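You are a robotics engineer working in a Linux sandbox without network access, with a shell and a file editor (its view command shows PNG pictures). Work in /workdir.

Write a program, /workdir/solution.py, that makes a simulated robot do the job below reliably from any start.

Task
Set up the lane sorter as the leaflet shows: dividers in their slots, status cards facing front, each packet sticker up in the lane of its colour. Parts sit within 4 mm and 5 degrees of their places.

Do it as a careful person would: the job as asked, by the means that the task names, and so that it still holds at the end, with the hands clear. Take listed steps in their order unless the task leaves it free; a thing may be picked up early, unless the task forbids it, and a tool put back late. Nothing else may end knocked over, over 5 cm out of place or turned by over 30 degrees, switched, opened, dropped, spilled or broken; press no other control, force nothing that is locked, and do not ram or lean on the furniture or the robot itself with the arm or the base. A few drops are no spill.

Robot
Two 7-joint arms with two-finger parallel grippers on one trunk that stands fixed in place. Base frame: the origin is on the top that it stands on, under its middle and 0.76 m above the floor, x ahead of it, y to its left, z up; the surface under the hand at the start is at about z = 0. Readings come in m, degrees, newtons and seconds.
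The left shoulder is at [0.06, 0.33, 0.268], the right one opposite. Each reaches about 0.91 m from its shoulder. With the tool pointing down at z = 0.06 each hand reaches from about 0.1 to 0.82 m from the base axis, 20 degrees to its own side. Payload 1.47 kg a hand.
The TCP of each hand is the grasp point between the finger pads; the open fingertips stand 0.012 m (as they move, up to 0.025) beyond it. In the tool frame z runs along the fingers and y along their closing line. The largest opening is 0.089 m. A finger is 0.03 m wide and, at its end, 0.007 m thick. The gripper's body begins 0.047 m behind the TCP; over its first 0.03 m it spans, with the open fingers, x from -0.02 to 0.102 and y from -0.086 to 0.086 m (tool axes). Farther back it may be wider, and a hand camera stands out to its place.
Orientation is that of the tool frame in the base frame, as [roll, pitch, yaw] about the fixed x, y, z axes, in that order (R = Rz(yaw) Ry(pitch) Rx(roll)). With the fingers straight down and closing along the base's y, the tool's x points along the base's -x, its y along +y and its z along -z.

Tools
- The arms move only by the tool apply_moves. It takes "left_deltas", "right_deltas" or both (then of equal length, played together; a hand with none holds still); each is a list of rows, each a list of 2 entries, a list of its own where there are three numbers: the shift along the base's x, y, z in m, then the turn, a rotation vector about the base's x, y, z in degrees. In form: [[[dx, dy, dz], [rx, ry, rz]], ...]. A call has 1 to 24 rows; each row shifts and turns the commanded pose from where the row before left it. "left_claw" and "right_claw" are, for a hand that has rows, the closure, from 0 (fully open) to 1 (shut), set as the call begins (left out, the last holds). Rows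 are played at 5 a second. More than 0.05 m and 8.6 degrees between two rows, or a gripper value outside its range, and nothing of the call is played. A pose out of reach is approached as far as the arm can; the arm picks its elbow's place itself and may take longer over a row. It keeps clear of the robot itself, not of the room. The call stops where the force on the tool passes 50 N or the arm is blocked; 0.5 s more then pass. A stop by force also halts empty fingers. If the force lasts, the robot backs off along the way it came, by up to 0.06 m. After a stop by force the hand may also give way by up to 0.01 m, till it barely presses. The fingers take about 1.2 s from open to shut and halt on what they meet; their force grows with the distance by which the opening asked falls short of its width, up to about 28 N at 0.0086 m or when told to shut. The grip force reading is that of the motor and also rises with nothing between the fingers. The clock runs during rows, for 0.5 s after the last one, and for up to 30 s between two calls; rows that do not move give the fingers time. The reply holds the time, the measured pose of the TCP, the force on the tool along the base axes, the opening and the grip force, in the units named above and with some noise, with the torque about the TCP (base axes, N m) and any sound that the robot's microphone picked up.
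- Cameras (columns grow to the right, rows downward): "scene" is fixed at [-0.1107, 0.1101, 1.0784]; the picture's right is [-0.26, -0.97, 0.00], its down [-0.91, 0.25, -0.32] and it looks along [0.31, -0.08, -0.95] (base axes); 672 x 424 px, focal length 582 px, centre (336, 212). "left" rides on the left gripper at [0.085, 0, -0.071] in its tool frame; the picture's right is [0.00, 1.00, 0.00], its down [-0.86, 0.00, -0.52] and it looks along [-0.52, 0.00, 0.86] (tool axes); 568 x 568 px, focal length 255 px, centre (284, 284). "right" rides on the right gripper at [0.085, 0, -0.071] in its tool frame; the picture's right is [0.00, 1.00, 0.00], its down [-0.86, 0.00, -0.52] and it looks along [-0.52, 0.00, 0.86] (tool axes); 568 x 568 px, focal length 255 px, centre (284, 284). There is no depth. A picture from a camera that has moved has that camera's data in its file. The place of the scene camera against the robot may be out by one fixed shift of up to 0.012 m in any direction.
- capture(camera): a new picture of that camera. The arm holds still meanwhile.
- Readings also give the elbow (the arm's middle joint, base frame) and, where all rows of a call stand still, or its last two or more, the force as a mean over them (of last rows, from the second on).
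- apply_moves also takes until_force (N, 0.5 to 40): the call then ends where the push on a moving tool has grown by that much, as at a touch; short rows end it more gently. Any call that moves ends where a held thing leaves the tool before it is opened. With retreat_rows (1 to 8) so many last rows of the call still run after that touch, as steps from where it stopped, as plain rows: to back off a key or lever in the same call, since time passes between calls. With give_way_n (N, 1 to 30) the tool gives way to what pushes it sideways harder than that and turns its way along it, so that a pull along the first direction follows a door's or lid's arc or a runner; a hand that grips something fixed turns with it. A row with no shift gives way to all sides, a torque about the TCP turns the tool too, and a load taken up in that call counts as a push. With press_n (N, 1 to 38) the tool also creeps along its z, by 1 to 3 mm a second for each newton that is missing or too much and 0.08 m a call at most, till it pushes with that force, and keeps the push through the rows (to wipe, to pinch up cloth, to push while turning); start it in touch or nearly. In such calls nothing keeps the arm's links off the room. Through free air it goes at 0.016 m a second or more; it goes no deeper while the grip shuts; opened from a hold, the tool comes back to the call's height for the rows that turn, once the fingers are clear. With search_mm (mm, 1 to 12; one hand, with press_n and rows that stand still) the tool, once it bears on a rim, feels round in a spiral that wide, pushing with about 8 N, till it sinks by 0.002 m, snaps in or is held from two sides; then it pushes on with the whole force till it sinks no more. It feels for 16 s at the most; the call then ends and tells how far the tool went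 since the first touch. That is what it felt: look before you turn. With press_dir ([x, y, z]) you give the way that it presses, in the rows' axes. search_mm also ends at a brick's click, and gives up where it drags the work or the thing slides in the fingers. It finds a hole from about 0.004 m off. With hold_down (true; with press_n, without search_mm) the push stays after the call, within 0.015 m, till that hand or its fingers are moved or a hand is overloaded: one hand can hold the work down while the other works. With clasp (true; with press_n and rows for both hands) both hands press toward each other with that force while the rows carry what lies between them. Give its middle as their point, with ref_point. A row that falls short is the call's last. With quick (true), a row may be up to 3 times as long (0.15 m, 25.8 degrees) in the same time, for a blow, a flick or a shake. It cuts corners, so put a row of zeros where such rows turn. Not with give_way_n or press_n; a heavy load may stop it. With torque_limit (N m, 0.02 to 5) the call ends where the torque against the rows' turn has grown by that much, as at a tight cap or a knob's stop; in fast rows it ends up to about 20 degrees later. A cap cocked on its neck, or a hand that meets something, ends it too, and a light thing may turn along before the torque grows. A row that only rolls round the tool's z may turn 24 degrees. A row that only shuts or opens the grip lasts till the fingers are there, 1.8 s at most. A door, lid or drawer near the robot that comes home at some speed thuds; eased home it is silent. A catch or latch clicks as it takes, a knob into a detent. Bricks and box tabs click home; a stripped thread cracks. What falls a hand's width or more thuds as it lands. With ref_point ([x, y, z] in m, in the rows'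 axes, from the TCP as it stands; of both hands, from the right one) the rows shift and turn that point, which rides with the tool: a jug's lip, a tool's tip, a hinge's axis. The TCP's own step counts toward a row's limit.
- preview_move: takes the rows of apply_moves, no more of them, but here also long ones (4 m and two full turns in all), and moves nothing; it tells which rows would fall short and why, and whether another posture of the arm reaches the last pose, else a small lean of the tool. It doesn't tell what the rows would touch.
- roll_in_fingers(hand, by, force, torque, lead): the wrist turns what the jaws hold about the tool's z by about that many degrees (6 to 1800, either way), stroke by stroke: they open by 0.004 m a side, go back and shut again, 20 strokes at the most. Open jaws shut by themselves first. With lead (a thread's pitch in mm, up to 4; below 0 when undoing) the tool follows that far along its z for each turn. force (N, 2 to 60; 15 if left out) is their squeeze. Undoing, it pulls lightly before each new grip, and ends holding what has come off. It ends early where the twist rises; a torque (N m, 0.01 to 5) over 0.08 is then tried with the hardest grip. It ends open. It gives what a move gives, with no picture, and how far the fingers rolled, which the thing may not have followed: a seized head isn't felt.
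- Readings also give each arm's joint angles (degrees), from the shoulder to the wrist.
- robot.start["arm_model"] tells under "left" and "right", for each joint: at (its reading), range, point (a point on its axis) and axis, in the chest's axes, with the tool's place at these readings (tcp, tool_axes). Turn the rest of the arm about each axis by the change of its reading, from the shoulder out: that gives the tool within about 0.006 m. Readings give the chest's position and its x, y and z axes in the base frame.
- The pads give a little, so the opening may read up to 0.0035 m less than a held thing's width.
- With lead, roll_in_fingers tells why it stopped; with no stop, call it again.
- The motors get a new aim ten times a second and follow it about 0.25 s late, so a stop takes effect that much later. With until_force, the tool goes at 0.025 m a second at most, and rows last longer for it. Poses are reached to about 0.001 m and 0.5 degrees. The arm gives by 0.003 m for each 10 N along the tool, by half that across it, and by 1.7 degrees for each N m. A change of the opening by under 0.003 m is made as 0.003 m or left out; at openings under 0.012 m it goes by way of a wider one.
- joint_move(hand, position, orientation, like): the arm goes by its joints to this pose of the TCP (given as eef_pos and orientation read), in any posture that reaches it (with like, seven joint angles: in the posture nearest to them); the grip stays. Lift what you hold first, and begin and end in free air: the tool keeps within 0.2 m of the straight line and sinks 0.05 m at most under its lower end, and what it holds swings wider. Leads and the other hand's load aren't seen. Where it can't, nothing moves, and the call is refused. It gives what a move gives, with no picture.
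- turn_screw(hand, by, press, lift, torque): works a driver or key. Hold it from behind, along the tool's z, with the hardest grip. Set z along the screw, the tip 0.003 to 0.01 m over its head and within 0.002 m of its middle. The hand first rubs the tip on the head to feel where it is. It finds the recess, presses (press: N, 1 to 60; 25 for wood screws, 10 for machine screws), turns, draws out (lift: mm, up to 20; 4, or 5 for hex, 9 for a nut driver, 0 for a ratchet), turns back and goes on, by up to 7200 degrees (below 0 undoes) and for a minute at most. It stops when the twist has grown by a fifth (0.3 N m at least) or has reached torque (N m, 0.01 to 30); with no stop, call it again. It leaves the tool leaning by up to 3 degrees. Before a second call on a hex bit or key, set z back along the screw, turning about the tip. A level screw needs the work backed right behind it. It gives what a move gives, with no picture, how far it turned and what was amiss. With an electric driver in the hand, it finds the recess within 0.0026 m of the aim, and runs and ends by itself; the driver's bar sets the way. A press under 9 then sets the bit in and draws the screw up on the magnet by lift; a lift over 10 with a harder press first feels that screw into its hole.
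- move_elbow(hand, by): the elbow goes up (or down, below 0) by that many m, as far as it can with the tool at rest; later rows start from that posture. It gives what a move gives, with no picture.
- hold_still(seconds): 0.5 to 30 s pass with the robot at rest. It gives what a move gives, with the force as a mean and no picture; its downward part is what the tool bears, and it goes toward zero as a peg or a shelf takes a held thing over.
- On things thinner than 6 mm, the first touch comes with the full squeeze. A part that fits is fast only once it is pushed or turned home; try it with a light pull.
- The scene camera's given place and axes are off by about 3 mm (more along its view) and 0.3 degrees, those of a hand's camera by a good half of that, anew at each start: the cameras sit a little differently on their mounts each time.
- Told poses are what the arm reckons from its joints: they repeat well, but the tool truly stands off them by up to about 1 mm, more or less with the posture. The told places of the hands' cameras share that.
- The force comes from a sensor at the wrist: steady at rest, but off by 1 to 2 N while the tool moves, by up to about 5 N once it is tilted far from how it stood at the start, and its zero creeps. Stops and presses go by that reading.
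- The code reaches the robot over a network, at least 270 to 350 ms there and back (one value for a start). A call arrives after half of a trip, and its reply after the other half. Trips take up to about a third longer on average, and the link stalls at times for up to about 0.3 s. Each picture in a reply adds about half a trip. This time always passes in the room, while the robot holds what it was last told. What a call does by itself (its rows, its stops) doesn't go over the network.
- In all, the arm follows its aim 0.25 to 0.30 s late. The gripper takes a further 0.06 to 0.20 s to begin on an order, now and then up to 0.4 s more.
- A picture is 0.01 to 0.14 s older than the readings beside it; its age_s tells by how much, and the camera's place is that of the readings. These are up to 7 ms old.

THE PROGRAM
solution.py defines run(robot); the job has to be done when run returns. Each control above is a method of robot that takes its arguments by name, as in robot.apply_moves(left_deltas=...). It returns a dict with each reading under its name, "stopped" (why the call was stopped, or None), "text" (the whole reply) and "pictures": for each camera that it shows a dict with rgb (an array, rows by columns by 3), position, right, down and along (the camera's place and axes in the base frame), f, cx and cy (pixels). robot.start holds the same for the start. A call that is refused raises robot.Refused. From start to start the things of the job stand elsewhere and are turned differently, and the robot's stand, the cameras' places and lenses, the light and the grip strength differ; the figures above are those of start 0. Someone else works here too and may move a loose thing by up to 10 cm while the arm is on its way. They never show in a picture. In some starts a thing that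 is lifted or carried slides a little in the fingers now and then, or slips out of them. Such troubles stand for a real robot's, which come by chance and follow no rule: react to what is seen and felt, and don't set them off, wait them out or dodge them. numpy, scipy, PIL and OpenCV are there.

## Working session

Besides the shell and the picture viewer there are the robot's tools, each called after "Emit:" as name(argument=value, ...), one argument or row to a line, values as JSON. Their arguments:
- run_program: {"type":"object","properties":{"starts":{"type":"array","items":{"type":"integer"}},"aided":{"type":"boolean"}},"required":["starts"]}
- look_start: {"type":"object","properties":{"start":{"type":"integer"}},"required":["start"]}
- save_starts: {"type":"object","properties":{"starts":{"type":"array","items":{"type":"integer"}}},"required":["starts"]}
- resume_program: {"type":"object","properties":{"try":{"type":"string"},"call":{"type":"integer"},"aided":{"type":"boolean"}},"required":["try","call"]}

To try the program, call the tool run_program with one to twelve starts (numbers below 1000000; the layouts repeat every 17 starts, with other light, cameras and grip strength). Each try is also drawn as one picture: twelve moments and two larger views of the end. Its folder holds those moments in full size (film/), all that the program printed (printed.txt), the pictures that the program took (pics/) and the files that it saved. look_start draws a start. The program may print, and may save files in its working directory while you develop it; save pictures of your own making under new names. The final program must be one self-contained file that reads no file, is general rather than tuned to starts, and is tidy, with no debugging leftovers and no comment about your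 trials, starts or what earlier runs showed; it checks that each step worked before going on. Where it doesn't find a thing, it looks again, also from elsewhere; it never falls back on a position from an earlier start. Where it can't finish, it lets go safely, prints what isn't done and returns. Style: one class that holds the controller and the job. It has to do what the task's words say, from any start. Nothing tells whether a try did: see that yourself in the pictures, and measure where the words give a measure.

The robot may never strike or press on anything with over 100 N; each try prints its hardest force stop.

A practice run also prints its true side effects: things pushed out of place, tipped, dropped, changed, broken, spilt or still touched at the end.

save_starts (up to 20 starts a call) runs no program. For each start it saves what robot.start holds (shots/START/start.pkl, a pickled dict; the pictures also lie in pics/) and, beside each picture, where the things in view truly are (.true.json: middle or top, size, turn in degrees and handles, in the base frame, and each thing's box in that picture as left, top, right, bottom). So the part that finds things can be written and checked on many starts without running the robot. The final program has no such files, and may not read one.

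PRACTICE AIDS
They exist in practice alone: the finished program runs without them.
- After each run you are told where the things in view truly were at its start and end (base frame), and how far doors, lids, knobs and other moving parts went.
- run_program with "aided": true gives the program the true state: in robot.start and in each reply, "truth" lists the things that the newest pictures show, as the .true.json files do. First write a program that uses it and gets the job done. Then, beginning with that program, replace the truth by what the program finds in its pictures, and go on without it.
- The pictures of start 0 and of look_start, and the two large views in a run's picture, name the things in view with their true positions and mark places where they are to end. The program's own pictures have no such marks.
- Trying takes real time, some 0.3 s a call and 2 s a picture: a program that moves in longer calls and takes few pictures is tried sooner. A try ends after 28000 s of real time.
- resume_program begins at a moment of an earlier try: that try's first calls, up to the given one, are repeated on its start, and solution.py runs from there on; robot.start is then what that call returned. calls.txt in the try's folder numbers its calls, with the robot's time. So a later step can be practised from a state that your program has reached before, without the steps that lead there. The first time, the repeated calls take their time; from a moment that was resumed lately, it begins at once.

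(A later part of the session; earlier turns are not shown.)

View /workdir/view/a.png

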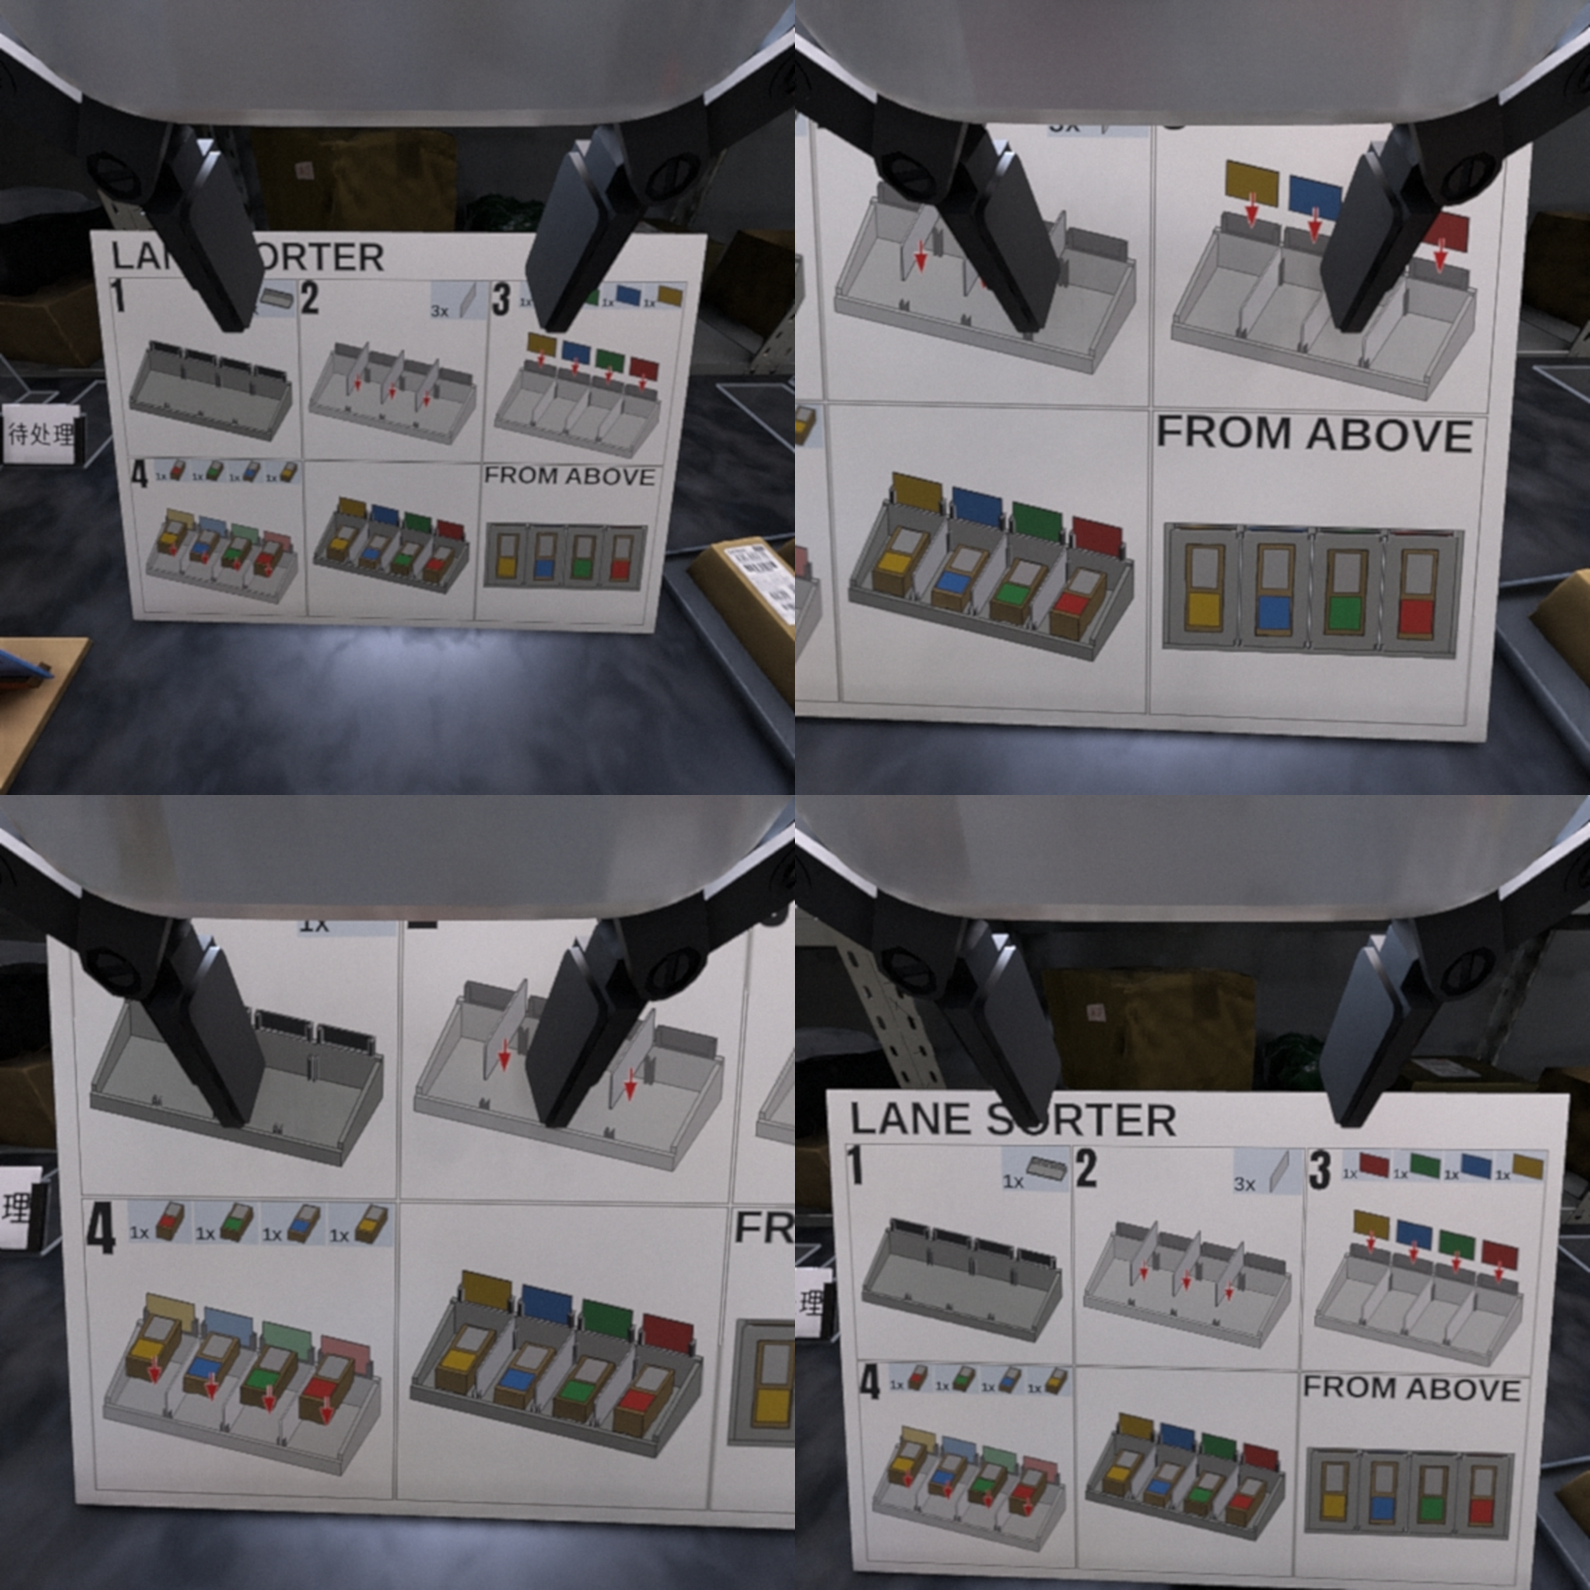

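View /workdir/view/b.png

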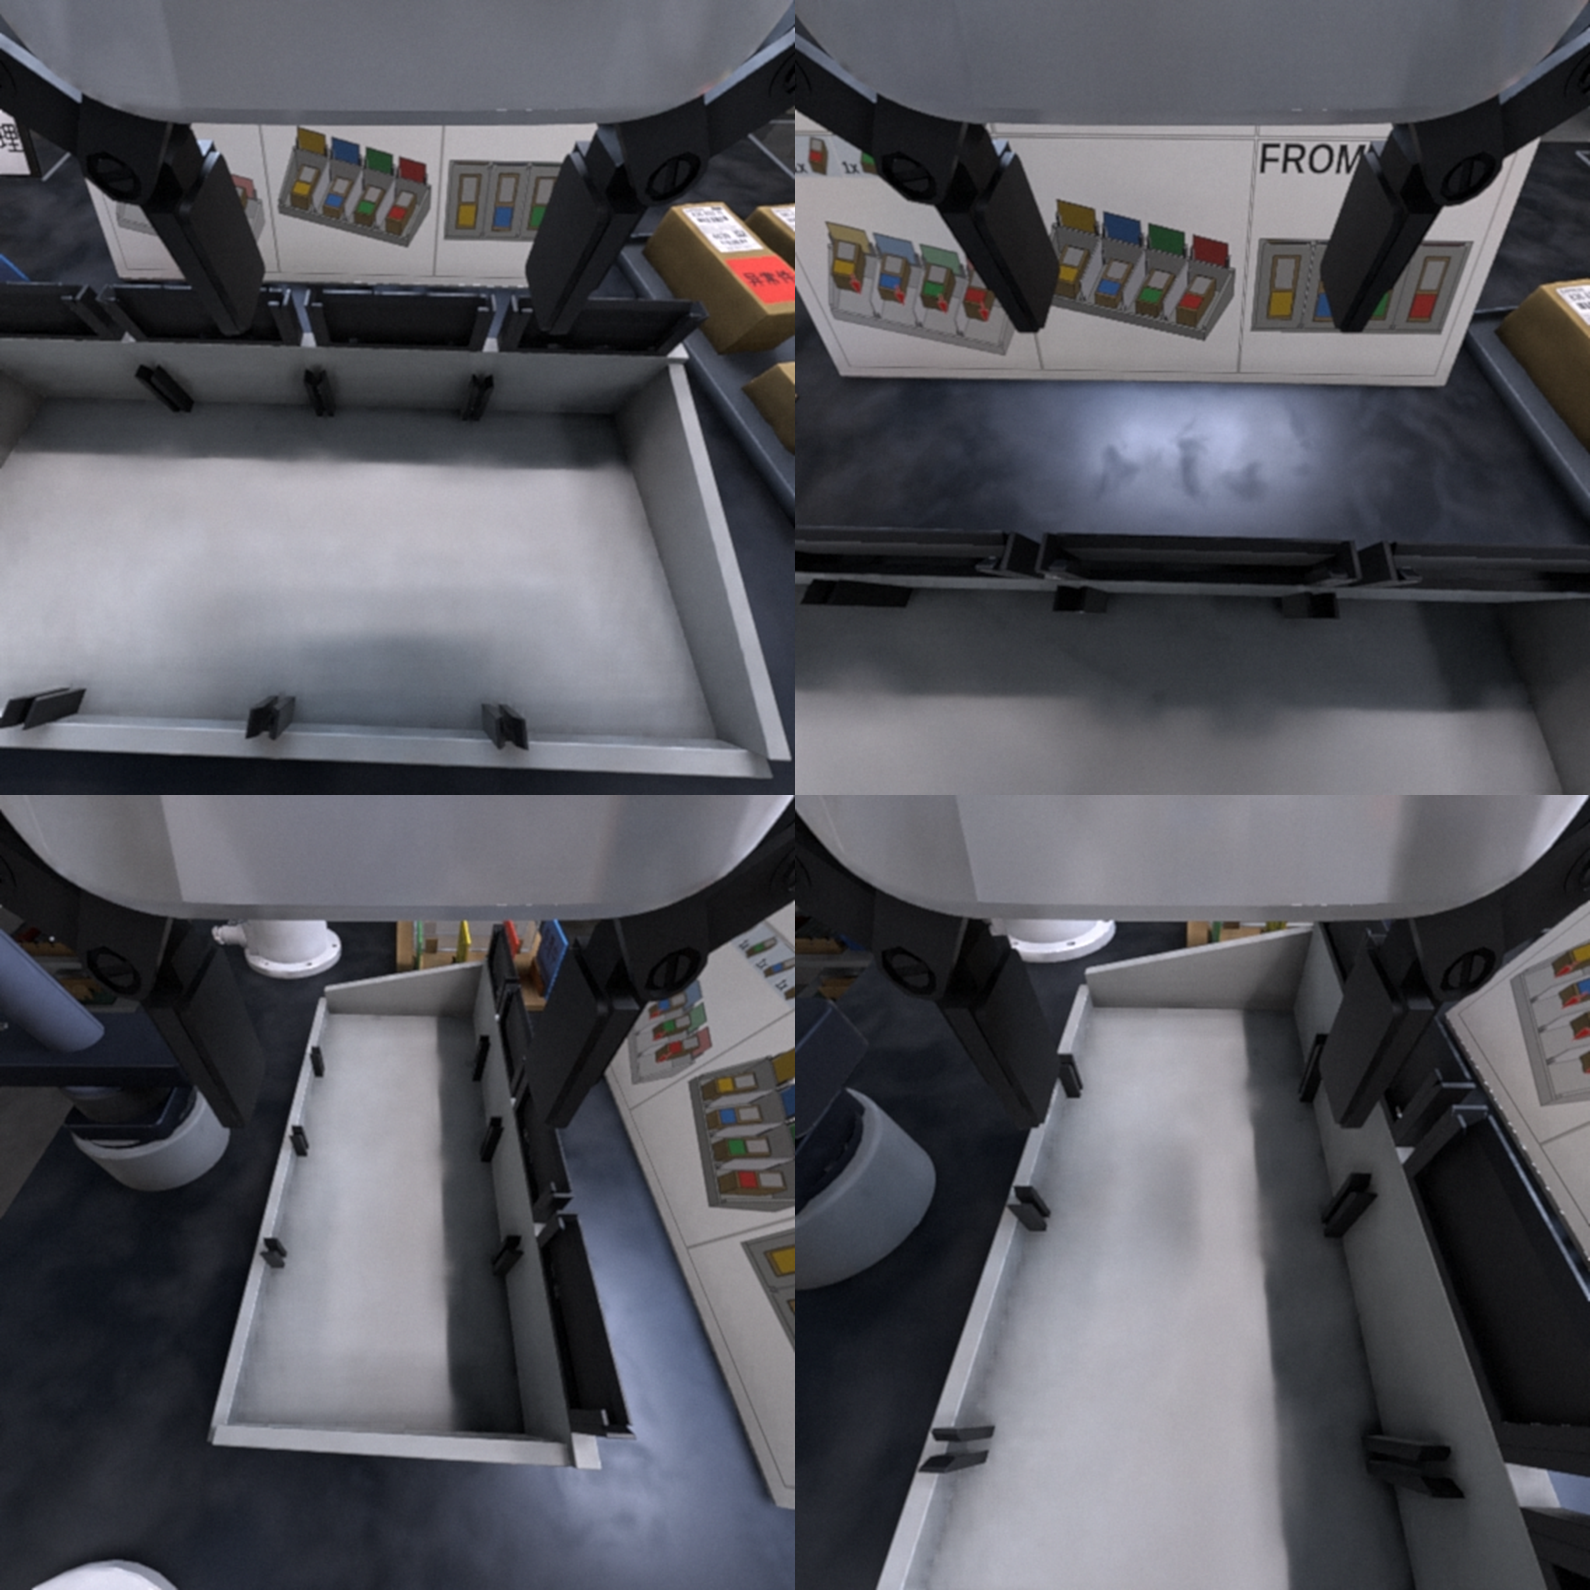

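View /workdir/view/c.png

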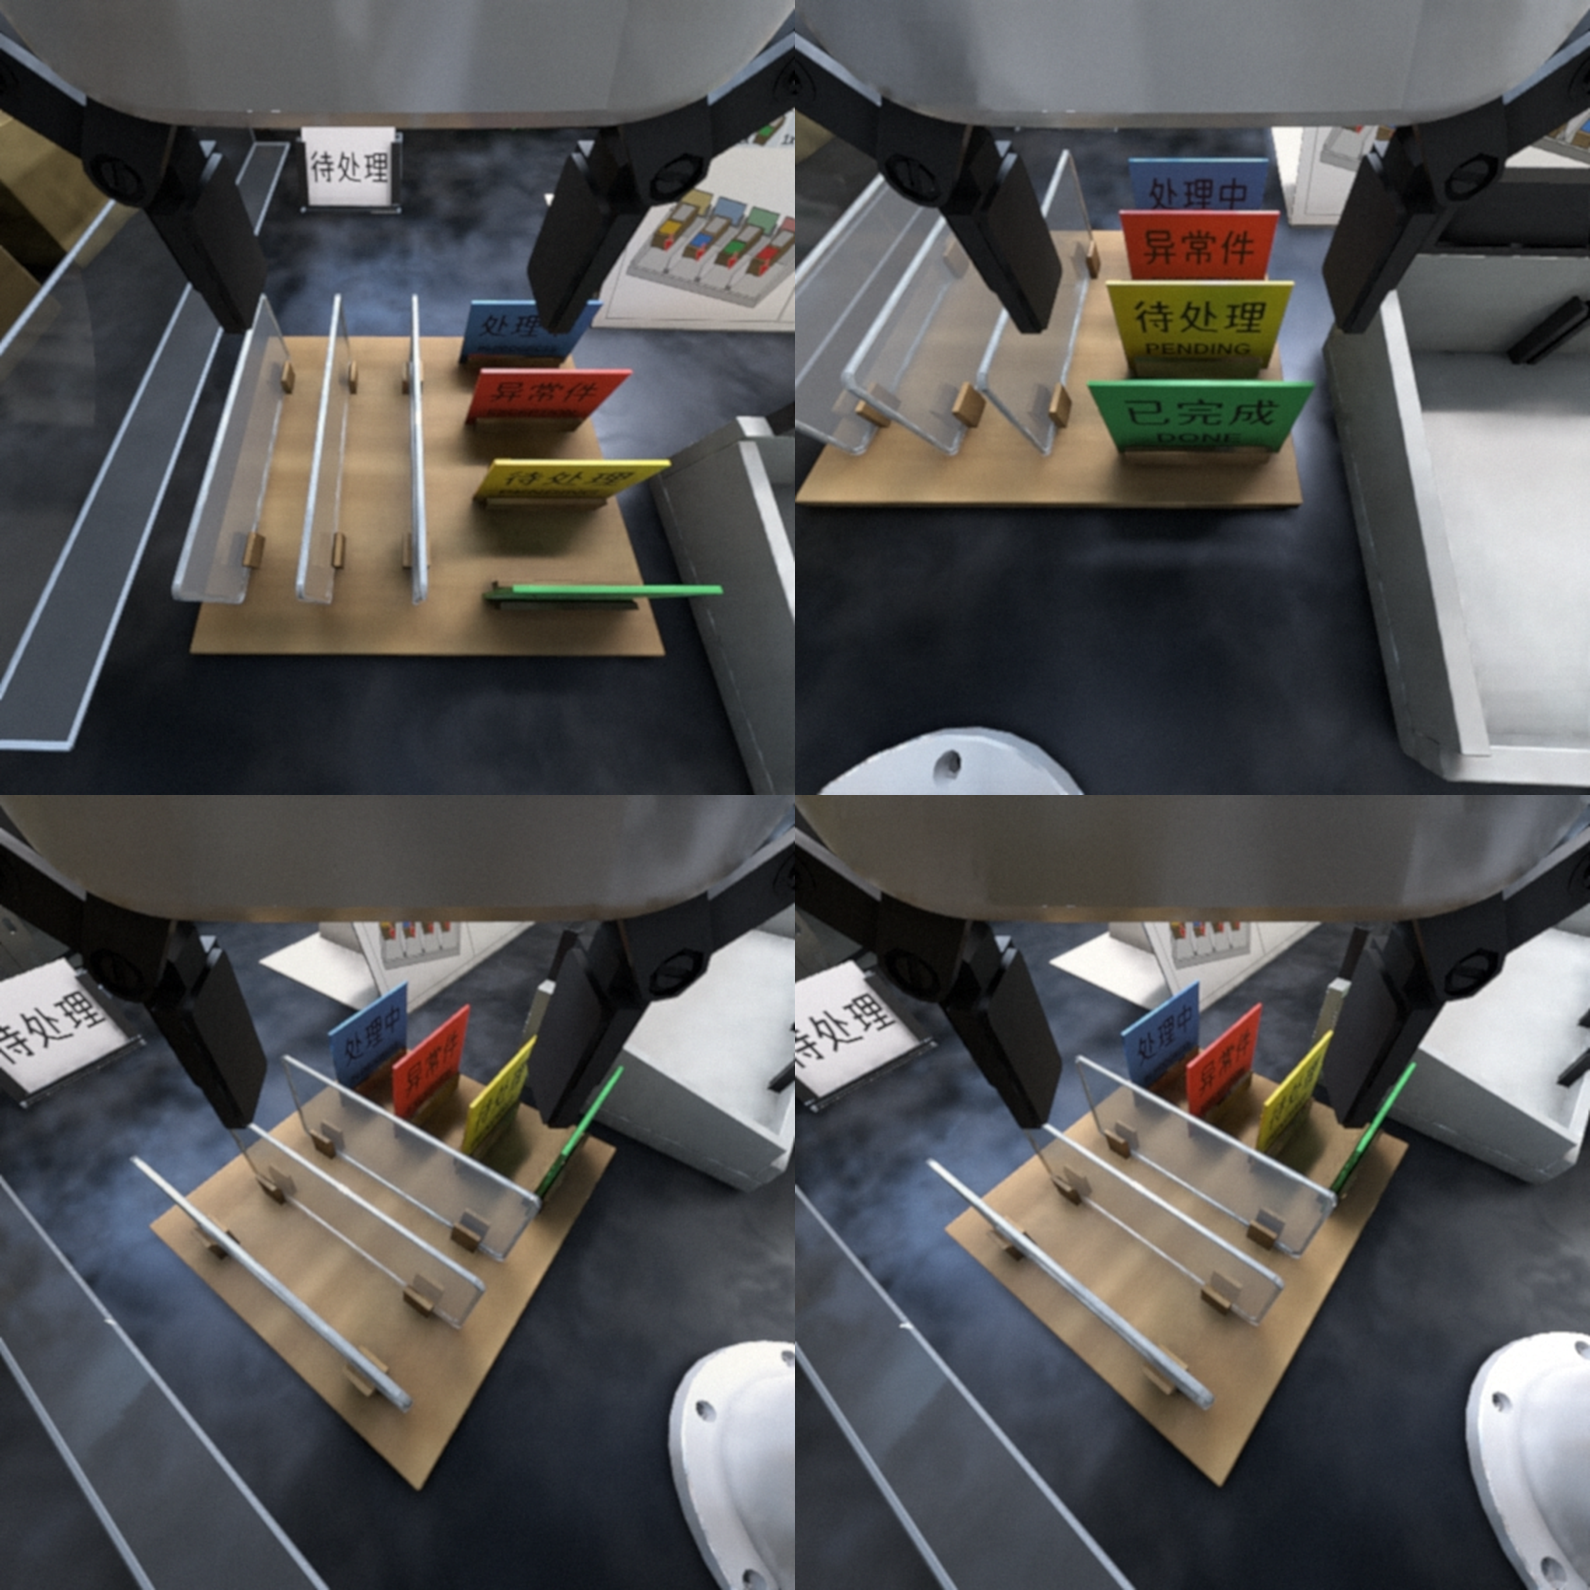

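```bash
cd /workdir; cat > dev/explib.py <<'E'
import numpy as np, pickle, json
from scipy.spatial.transform import Rotation as Rot
CAM=np.array([0.085,0,-0.071])
def Rz(a): return Rot.from_euler('z',a,degrees=True).as_matrix()
def Ry(a): return Rot.from_euler('y',a,degrees=True).as_matrix()
def Rx(a): return Rot.from_euler('x',a,degrees=True).as_matrix()
DOWN=np.diag([-1.,1,-1])
def ori(yaw=0,pitch=0): return Rz(yaw)@Ry(pitch)@DOWN
LOG=open('log.txt','w')
def log(*a): print(*a,file=LOG,flush=True)
class X:
    def __init__(s,robot):
        s.r=robot; s.last=robot.start; s.n=0; s.shots=[]
        s.cmd={h:s.pose(h) for h in('left','right')}
        s.ang={h:np.array([0.,0.]) for h in('left','right')}
    def pose(s,h):
        return np.array(s.last[h+'_eef_pos']),Rot.from_euler('xyz',s.last[h+'_orientation'],degrees=True).as_matrix()
    def go(s,h,p=None,yaw=None,pitch=None,step=0.045,still=0,**kw):
        p0,R0=s.cmd[h]; p=p0 if p is None else np.array(p,float); a0=s.ang[h]
        a1=np.array([a0[0] if yaw is None else yaw,a0[1] if pitch is None else pitch],float)
        n=int(max(1,np.ceil(np.linalg.norm(p-p0)/step),np.ceil(np.linalg.norm(a1-a0)/8)))
        rows=[];Rp=R0
        for i in range(1,n+1):
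            R=ori(*(a0+(a1-a0)*i/n))
            rows.append([((p-p0)/n).tolist(),Rot.from_matrix(R@Rp.T).as_rotvec(degrees=True).tolist()]); Rp=R
        rows+=[[[0,0,0],[0,0,0]]]*still
        s.cmd[h]=(p,R); s.ang[h]=a1
        while rows:
            s.last=s.r.apply_moves(**{h+'_deltas':rows[:24]},**kw); rows=rows[24:]
            if s.last['stopped']:
                log('STOP',s.last['stopped']); s.cmd[h]=s.pose(h)
                Rm=s.cmd[h][1]; y=np.degrees(np.arctan2(-Rm[0,1],Rm[1,1])); s.ang[h]=np.array([a0[0]+(y-a0[0]+180)%360-180,a1[1]]); break
        p1,R1=s.pose(h)
        extra=[l for l in s.last['text'].split('\n') if not l.startswith(('time_s','left_','right_','chest','left joints','right joints'))]
        log(h,'t',s.last['time_s'],np.round(p,3),a1,'err',np.round((p1-p)*1000,1),np.round(Rot.from_matrix(R1@R.T).as_rotvec(degrees=True),1),'q',s.last[h+'_joint angles'],'F',s.last[h+'_force'],'gap',s.last[h+'_finger_gap'],s.last[h+'_grasp_force'],extra or '')
        return s.last
    def cam(s,h,c,yaw=0,pitch=0,**kw):
        return s.go(h,np.array(c)-ori(yaw,pitch)@CAM,yaw,pitch,**kw)
    def snap(s,h,name=''):
        r=s.r.capture(camera=h); pic=r['pictures'][h]
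        s.shots.append((name,h,pic,{k:v for k,v in s.last.items() if k not in('pictures','truth')}))
        return r
    def save(s):
        pickle.dump(s.shots,open('shots.pkl','wb'))
E
cat dev/explib.py > solution.py; cat >> solution.py <<'E'
def run(robot):
    x=X(robot)
    b=[t for t in robot.start['truth'] if t['name']=='lane sorter base'][0]
    psi=b['yaw']+90; c=np.array(b['centre'][:2]+[0])
    W=lambda p: c+Rz(psi)@np.array(p)
    x.go('left',[0.38,0.38,0.30])
    def view(h,p,yaw,pitch=0,via=True):
        if via:
            q=x.cmd[h][0].copy()
            if q[2]<0.139: q[2]=0.14; x.go(h,q)
            t=W(p)-ori(psi+yaw,pitch)@CAM
            if t[2]<0.139: x.go(h,[t[0],t[1],0.14],psi+yaw,pitch)
        x.cam(h,W(p),psi+yaw,pitch,still=2); x.snap(h,f'{p} {yaw} {pitch}')
    h='right'
    view(h,[-0.05,0,0.30],0)
    view(h,[-0.05,0.12,0.22],0)
    view(h,[-0.05,-0.12,0.22],0)
    view(h,[-0.075,0,0.11],0)
    view(h,[-0.055,-0.02,0.11],0,via=False)
    view(h,[0.035,-0.0475,0.16],0)
    view(h,[0.06,-0.0475,0.155],0,via=False)
    view(h,[0.083,-0.0475,0.15],0,via=False)
    view(h,[0.083,0,0.15],0,via=False)
    view(h,[0.06,0,0.15],0,via=False)
    view(h,[-0.02,-0.0475,0.15],0,-35)
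    view(h,[0,0.15,0.28],-90)
    view(h,[0.083,0.05,0.15],-90)
    view(h,[0.083,0.0,0.15],-90,via=False)
    view(h,[0.07,0.02,0.15],-90,via=False)
    view(h,[-0.065,0.02,0.10],-90)
    view(h,[0.05,0,0.30],-180)
    view(h,[0.125,-0.0475,0.15],-180)
    view(h,[0.07,0,0.14],-180,via=False)
    view(h,[0.0,-0.0475,0.12],-180,via=True)
    view(h,[0.,-0.15,0.28],-270)
    x.go(h,[0.3,-0.35,0.3],-180); x.go(h,None,0)
    h='left'
    x.cam(h,[0.3,0.2,0.2],90,still=2); x.snap(h,'rack90')
    x.cam(h,[0.42,0.28,0.2],180,still=2); x.snap(h,'rack180')
    x.cam(h,[0.3,0.45,0.2],270,still=2); x.snap(h,'rack270')
    x.cam(h,[0.3,0.34,0.2],270,still=2); x.snap(h,'rack270')
    for d in (0.0003,0.0003,0.0003,-0.0003,-0.0003,-0.0003,0.001,-0.001):
        x.go(h,x.cmd[h][0]+[d,d,d],still=2)
    x.go(h,[0.3,0.3,0.2],90)
    for p in ([0.225,0.248,0.14],[0.184,0.248,0.14],[0.17,0.25,0.11]):
        x.go(h,p,90,still=2)
    x.save()
E
```

```text
(no output)
```

Emit:
run_program(
  starts=[0],
  aided=true,
)

```text
start 0: the program ran to its end; ended at 120 s after 77 calls; force stops 0; side effects: none; picture: runs/004_start0/film.png
truly, at the start (base frame, m): lane sorter base middle [0.199, -0.021, 0.053], turned -92.0 degrees; short lane divider middle [0.301, 0.411, 0.042], turned -90.0 degrees; short lane divider middle [0.3, 0.366, 0.042], turned -90.0 degrees; short lane divider middle [0.3, 0.321, 0.042], turned -90.0 degrees; yellow status card middle [0.275, 0.248, 0.039], turned -90.0 degrees; blue status card middle [0.375, 0.247, 0.039], turned -90.0 degrees; green status card middle [0.225, 0.248, 0.039], turned -90.0 degrees; red status card middle [0.325, 0.247, 0.039], turned -90.0 degrees; yellow-stickered packet middle [0.404, -0.418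, 0.024], turned -83.0 degrees; blue-stickered packet middle [0.238, -0.353, 0.02], turned -83.0 degrees; green-stickered packet middle [0.249, -0.438, 0.022], turned -83.0 degrees; red-stickered packet middle [0.393, -0.333, 0.027], turned -83.0 degrees; lane sorter leaflet middle [0.504, -0.038, 0.133], turned -92.0 degrees; divider rack middle [0.3, 0.316, 0.014], turned -90.0 degrees; status card middle [0.602, 0.378, 0.033], turned -91.0 degrees; left end divider middle [0.445, 0.494, 0.045], turned -91.0 degrees
truly, at the end (base frame, m): lane sorter base middle [0.199, -0.021, 0.053], turned -92.0 degrees; short lane divider middle [0.3, 0.366, 0.042], turned -90.0 degrees; short lane divider middle [0.3, 0.321, 0.042], turned -90.0 degrees; yellow status card middle [0.275, 0.248, 0.039], turned -90.0 degrees; blue status card middle [0.375, 0.247, 0.039], turned -90.0 degrees; green status card middle [0.225, 0.248, 0.039], turned -90.0 degrees; red status card middle [0.325, 0.247, 0.039], turned -90.0 degrees; yellow-stickered packet middle [0.404, -0.418, 0.024], turned -83.0 degrees; blue-stickered packet middle [0.238, -0.353, 0.02], turned -83.0 degrees; green-stickered packet middle [0.249, -0.438, 0.022], turned -83.0 degrees; red-stickered packet middle [0.393, -0.333, 0.027], turned -83.0 degrees; divider rack middle [0.3, 0.316, 0.014], turned -90.0 degrees; packet tray middle [0.321, -0.385, 0.007], turned -83.0 degrees; status card middle [0.388, -0.585, 0.033], turned -90.0 degrees; status card middle [0.188, -0.585, 0.033], turned -90.0 degrees; in-progress sign stand middle [0.249, -0.585, 0.026], turned -90.0 degrees
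```

```bash
cd /workdir; cut -c1-230 runs/004_start0/log.txt | sed 's/  */ /g' | awk 'NR<6 || NR>22'; cat > dev/show.py <<'E'
import pickle,sys,numpy as np,cv2
def load(run): return pickle.load(open(f'/workdir/runs/{run}/shots.pkl','rb'))
def gam(im,g=0.55): return (255*(im/255.)**g).astype(np.uint8)
def sheet(ims,out,cols=2):
    h=max(i.shape[0] for i in ims); w=max(i.shape[1] for i in ims)
    W=np.zeros((h*((len(ims)+cols-1)//cols),w*cols,3),np.uint8)
    for k,im in enumerate(ims): W[(k//cols)*h:(k//cols)*h+im.shape[0],(k%cols)*w:(k%cols)*w+im.shape[1]]=im
    cv2.imwrite(out,W[...,::-1])
def up(im,s): return cv2.resize(im,None,fx=s,fy=s,interpolation=cv2.INTER_CUBIC)
def tag(im,t):
    im=np.ascontiguousarray(im); cv2.putText(im,str(t),(5,18),0,0.55,(255,255,0),1); return im
E
python3 - <<'E'
import sys; sys.path.insert(0,'/workdir/dev')
from show import *
S=load('004_start0')
for i,s in enumerate(S): print(i,s[0])
sheet([tag(up(gam(S[i][2]['rgb'],0.5)[:470][::-1,::-1],1.4),f'{i} {S[i][0]}') for i in (5,6,7,8)],'/workdir/view/a.png')
sheet([tag(up(gam(S[i][2]['rgb'],0.5)[:470][::-1,::-1],1.4),f'{i} {S[i][0]}') for i in (10,13,17,18)],'/workdir/view/b.png')
E
```

```text
left t 1.1 [0.38 0.38 0.3 ] [0. 0.] err [0. 0.1 0. ] [-0.2 -0.2 0.1] q [54.7, -48.6, -43.9, 131.3, -31.3, 88.0, -156.7] F [0.1, 0.5, 0.2] gap 0.0887 0.0 
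right t 3.4 [ 0.234 -0.022 0.229] [-2. 0.] err [0.2 0.1 0.3] [-0.1 -0.1 0.2] q [60.4, -22.5, 0.1, 138.9, -0.1, 63.6, -117.6] F [0.4, 0.2, 0.0] gap 0.0887 0.1 
right t 5.9 [0.238 0.098 0.149] [-2. 0.] err [ 0. 0.2 -0.3] [-0. -0.1 -0. ] q [62.5, 4.5, 5.0, 125.5, -0.6, 50.0, -110.2] F [0.4, 0.0, 0.0] gap 0.0887 0.1 
right t 8.9 [ 0.23 -0.142 0.149] [-2. 0.] err [-0.2 -0.1 0.4] [ 0.1 -0. -0. ] q [54.4, -40.5, -6.8, 164.7, -5.3, 55.7, -125.8] F [0.2, -0.1, 0.1] gap 0.0887 0.0 
right t 11.0 [ 0.209 -0.021 0.14 ] [-2. 0.] err [-0.1 -0.1 -0.2] [-0.1 0. -0. ] q [62.3, -17.2, 2.0, 150.2, 0.7, 47.1, -114.3] F [0.3, -0.1, 0.2] gap 0.0887 0.0 
right t 49.5 [ 0.132 -0.084 0.14 ] [-92. 0.] err [ 0.8 -0. 0.3] [-0.1 0. -0. ] q [56.5, -39.6, 18.1, 164.7, 14.1, 54.5, -25.6] F [0.4, -0.1, 0.0] gap 0.0887 0.1 
right t 51.4 [ 0.132 -0.084 0.029] [-92. 0.] err [ 1.2 -0. 0.5] [-0.1 0.1 -0.1] q [54.6, -14.6, 23.4, 171.5, 15.3, 22.8, -24.7] F [0.1, -0.3, 0.1] gap 0.0887 0.1 
right t 53.3 [ 0.132 -0.084 0.14 ] [-92. 0.] err [ 0.6 -1. 0.5] [ 0.1 -0. -0. ] q [56.4, -40.2, 18.2, 164.9, 14.4, 54.6, -26.0] F [0.0, -0.5, 0.4] gap 0.0887 0.0 
right t 57.0 [ 0.164 -0.02 0.229] [-182. 0.] err [ 1.5 0.2 -0.2] [ 0.1 -0. -0.2] q [30.4, -34.9, 35.1, 142.4, 20.7, 68.6, 54.6] F [-0.1, -0.4, -0.1] gap 0.0887 0.1 
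right t 58.9 [ 0.237 -0.07 0.14 ] [-182. 0.] err [ 1. -0.6 0.1] [ 0. 0.2 -0.1] q [24.5, -26.8, 31.2, 154.5, 17.9, 50.3, 43.4] F [0.3, -0.5, 0.3] gap 0.0887 0.1 
right t 60.6 [ 0.237 -0.07 0.079] [-182. 0.] err [0.4 0.1 1. ] [ 0.1 -0. -0.1] q [22.6, -16.5, 35.6, 158.9, 16.5, 35.8, 45.7] F [0.3, -0.2, 0.2] gap 0.0887 0.1 
right t 62.8 [ 0.184 -0.02 0.069] [-182. 0.] err [ 0.7 -0. 0.5] [ 0. -0. -0.1] q [25.2, -11.2, 45.1, 155.8, 14.7, 33.0, 59.4] F [0.1, 0.0, -0.4] gap 0.0887 0.1 
right t 64.5 [ 0.184 -0.02 0.14 ] [-182. 0.] err [ 0.9 -0.3 0.6] [ 0.2 -0.1 -0.1] q [29.2, -24.6, 38.9, 151.4, 20.0, 49.7, 54.4] F [0.0, -0.1, -0.2] gap 0.0887 0.0 
right t 65.8 [ 0.112 -0.066 0.14 ] [-182. 0.] err [ 0.7 -0.7 0.4] [ 0.2 -0.2 -0.1] q [42.0, -42.7, 37.9, 161.8, 29.4, 57.6, 57.2] F [0.4, -0.1, -0.2] gap 0.0887 0.0 
right t 67.6 [ 0.112 -0.066 0.049] [-182. 0.] err [ 1.4 -0.2 0.8] [ 0.1 -0. -0.2] q [37.9, -22.8, 48.9, 167.6, 33.3, 32.2, 57.6] F [0.4, -1.0, 1.1] gap 0.0887 0.1 
right t 69.6 [ 0.112 -0.066 0.14 ] [-182. 0.] err [ 0.8 -0.5 0.5] [ 0.2 -0. -0.1] q [41.8, -42.6, 37.9, 161.7, 29.5, 57.8, 57.0] F [0.6, -0.1, 0.2] gap 0.0887 0.0 
right t 73.2 [ 0.197 -0.086 0.209] [-272. 0.] err [ 0.8 -0.1 1. ] [0.3 0.1 0.2] q [12.0, -51.1, 40.3, 151.2, 31.7, 74.6, 122.6] F [-0.2, -0.1, -0.1] gap 0.0887 0.1 
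right t 77.1 [ 0.3 -0.35 0.3 ] [-180. 0.] err [ 0.7 -0.7 0.3] [-0.2 -0. 0.2] q [23.2, -51.3, -17.9, 143.0, -14.2, 87.1, 12.3] F [0.0, 0.0, -0.2] gap 0.0887 0.2 
right t 82.6 [ 0.3 -0.35 0.3 ] [0. 0.] err [ 0.8 -0.4 0.8] [ 0.2 -0.2 0.2] q [76.3, -78.5, -37.5, 138.6, -39.9, 111.1, -129.5] F [0.2, 0.0, -0.2] gap 0.0887 0.1 
left t 86.2 [0.3 0.285 0.129] [90. 0.] err [-0.6 0.4 0.2] [0.3 0.2 0. ] q [31.9, -43.0, -23.4, 167.6, -19.6, 54.9, -64.0] F [0.2, 0.0, 0.0] gap 0.0887 0.1 
left t 90.4 [0.335 0.28 0.129] [180. 0.] err [-0.5 0.4 0.7] [-0. -0.1 -0.1] q [16.6, -30.9, -6.8, 162.5, -4.7, 48.2, 13.7] F [0.0, 0.3, 0.0] gap 0.0887 0.1 
left t 94.5 [0.3 0.365 0.129] [270. 0.] err [-0.6 0.5 0.2] [-0.1 -0.1 -0.1] q [-11.5, -41.1, 3.3, 168.6, 2.9, 52.4, 79.1] F [0.2, 0.0, 0.0] gap 0.0887 0.2 
left t 96.9 [0.3 0.255 0.129] [270. 0.] err [-1.1 0.1 0.3] [-0.1 -0.1 -0.2] q [2.5, -39.9, 16.4, 167.0, 13.3, 52.3, 96.8] F [0.2, 0.2, 0.1] gap 0.0887 0.0 
left t 98.9 [0.3 0.255 0.129] [270. 0.] err [-0.3 0.8 0.9] [-0.1 -0.1 -0.2] q [2.3, -39.7, 16.3, 166.8, 13.2, 52.4, 96.7] F [0.1, 0.2, 0.2] gap 0.0887 0.0 
left t 100.3 [0.301 0.256 0.13 ] [270. 0.] err [-0.6 0.5 0.6] [-0.1 -0.1 -0.2] q [2.3, -39.7, 16.3, 166.8, 13.2, 52.4, 96.7] F [0.1, 0.1, 0.2] gap 0.0887 0.0 
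left t 101.8 [0.301 0.256 0.13 ] [270. 0.] err [-0.9 0.2 0.3] [-0.1 -0.1 -0.2] q [2.3, -39.7, 16.3, 166.8, 13.2, 52.4, 96.7] F [0.2, 0.1, 0.1] gap 0.0887 0.1 
left t 103.2 [0.301 0.256 0.13 ] [270. 0.] err [-0.6 0.5 0.6] [-0.1 -0.1 -0.2] q [2.3, -39.7, 16.3, 166.8, 13.2, 52.4, 96.7] F [0.1, 0.2, 0.1] gap 0.0887 0.0 
left t 104.7 [0.3 0.255 0.129] [270. 0.] err [-0.3 0.8 0.9] [-0.1 -0.1 -0.2] q [2.3, -39.7, 16.3, 166.8, 13.2, 52.4, 96.7] F [0.0, 0.1, 0.1] gap 0.0887 0.0 
left t 106.2 [0.3 0.255 0.129] [270. 0.] err [-0.2 0.2 0.2] [-0.1 -0.1 -0.2] q [2.4, -39.6, 16.4, 166.9, 13.3, 52.1, 96.8] F [0.3, 0.1, 0.0] gap 0.0887 0.2 
left t 107.6 [0.301 0.256 0.13 ] [270. 0.] err [-0.9 0.4 0.1] [-0.1 -0.1 -0.2] q [2.3, -39.7, 16.3, 166.8, 13.2, 52.4, 96.7] F [0.2, 0.0, -0.1] gap 0.0887 0.0 
left t 109.1 [0.3 0.255 0.129] [270. 0.] err [-0.3 0. -0.1] [-0.1 -0.1 -0.2] q [2.4, -39.6, 16.4, 166.9, 13.3, 52.1, 96.8] F [0.2, 0.1, 0.1] gap 0.0887 0.0 
left t 114.5 [0.3 0.3 0.2] [90. 0.] err [-1.1 1.5 1.2] [-0. -0.3 -0.2] q [37.6, -53.5, -26.3, 158.9, -22.0, 72.6, -62.1] F [0.3, 0.1, 0.1] gap 0.0887 0.0 
left t 116.4 [0.225 0.248 0.14 ] [90. 0.] err [-0.1 1.4 0.6] [ 0.1 -0.3 -0. ] q [40.4, -65.5, -15.9, 175.6, -15.7, 69.6, -50.9] F [0.3, 0.2, 0.0] gap 0.0887 0.0 
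left t 117.9 [0.184 0.248 0.14 ] [90. 0.] err [-0.3 1.7 0.5] [ 0.1 -0.3 -0. ] q [42.5, -81.0, -10.3, 179.9, -10.6, 81.0, -47.5] F [0.4, 0.1, 0.1] gap 0.0887 0.1 
left t 119.5 [0.17 0.25 0.11] [90. 0.] err [-0.6 1. 0.7] [ 0.1 -0.2 -0. ] q [81.4, -112.0, -51.8, 181.2, -51.6, 111.3, -7.8] F [0.1, 0.2, 0.1] gap 0.0887 0.0 
0 [-0.05, 0, 0.3] 0 0
1 [-0.05, 0.12, 0.22] 0 0
2 [-0.05, -0.12, 0.22] 0 0
3 [-0.075, 0, 0.11] 0 0
4 [-0.055, -0.02, 0.11] 0 0
5 [0.035, -0.0475, 0.16] 0 0
6 [0.06, -0.0475, 0.155] 0 0
7 [0.083, -0.0475, 0.15] 0 0
8 [0.083, 0, 0.15] 0 0
9 [0.06, 0, 0.15] 0 0
10 [-0.02, -0.0475, 0.15] 0 -35
11 [0, 0.15, 0.28] -90 0
12 [0.083, 0.05, 0.15] -90 0
13 [0.083, 0.0, 0.15] -90 0
14 [0.07, 0.02, 0.15] -90 0
15 [-0.065, 0.02, 0.1] -90 0
16 [0.05, 0, 0.3] -180 0
17 [0.125, -0.0475, 0.15] -180 0
18 [0.07, 0, 0.14] -180 0
19 [0.0, -0.0475, 0.12] -180 0
20 [0.0, -0.15, 0.28] -270 0
21 rack90
22 rack180
23 rack270
24 rack270
```

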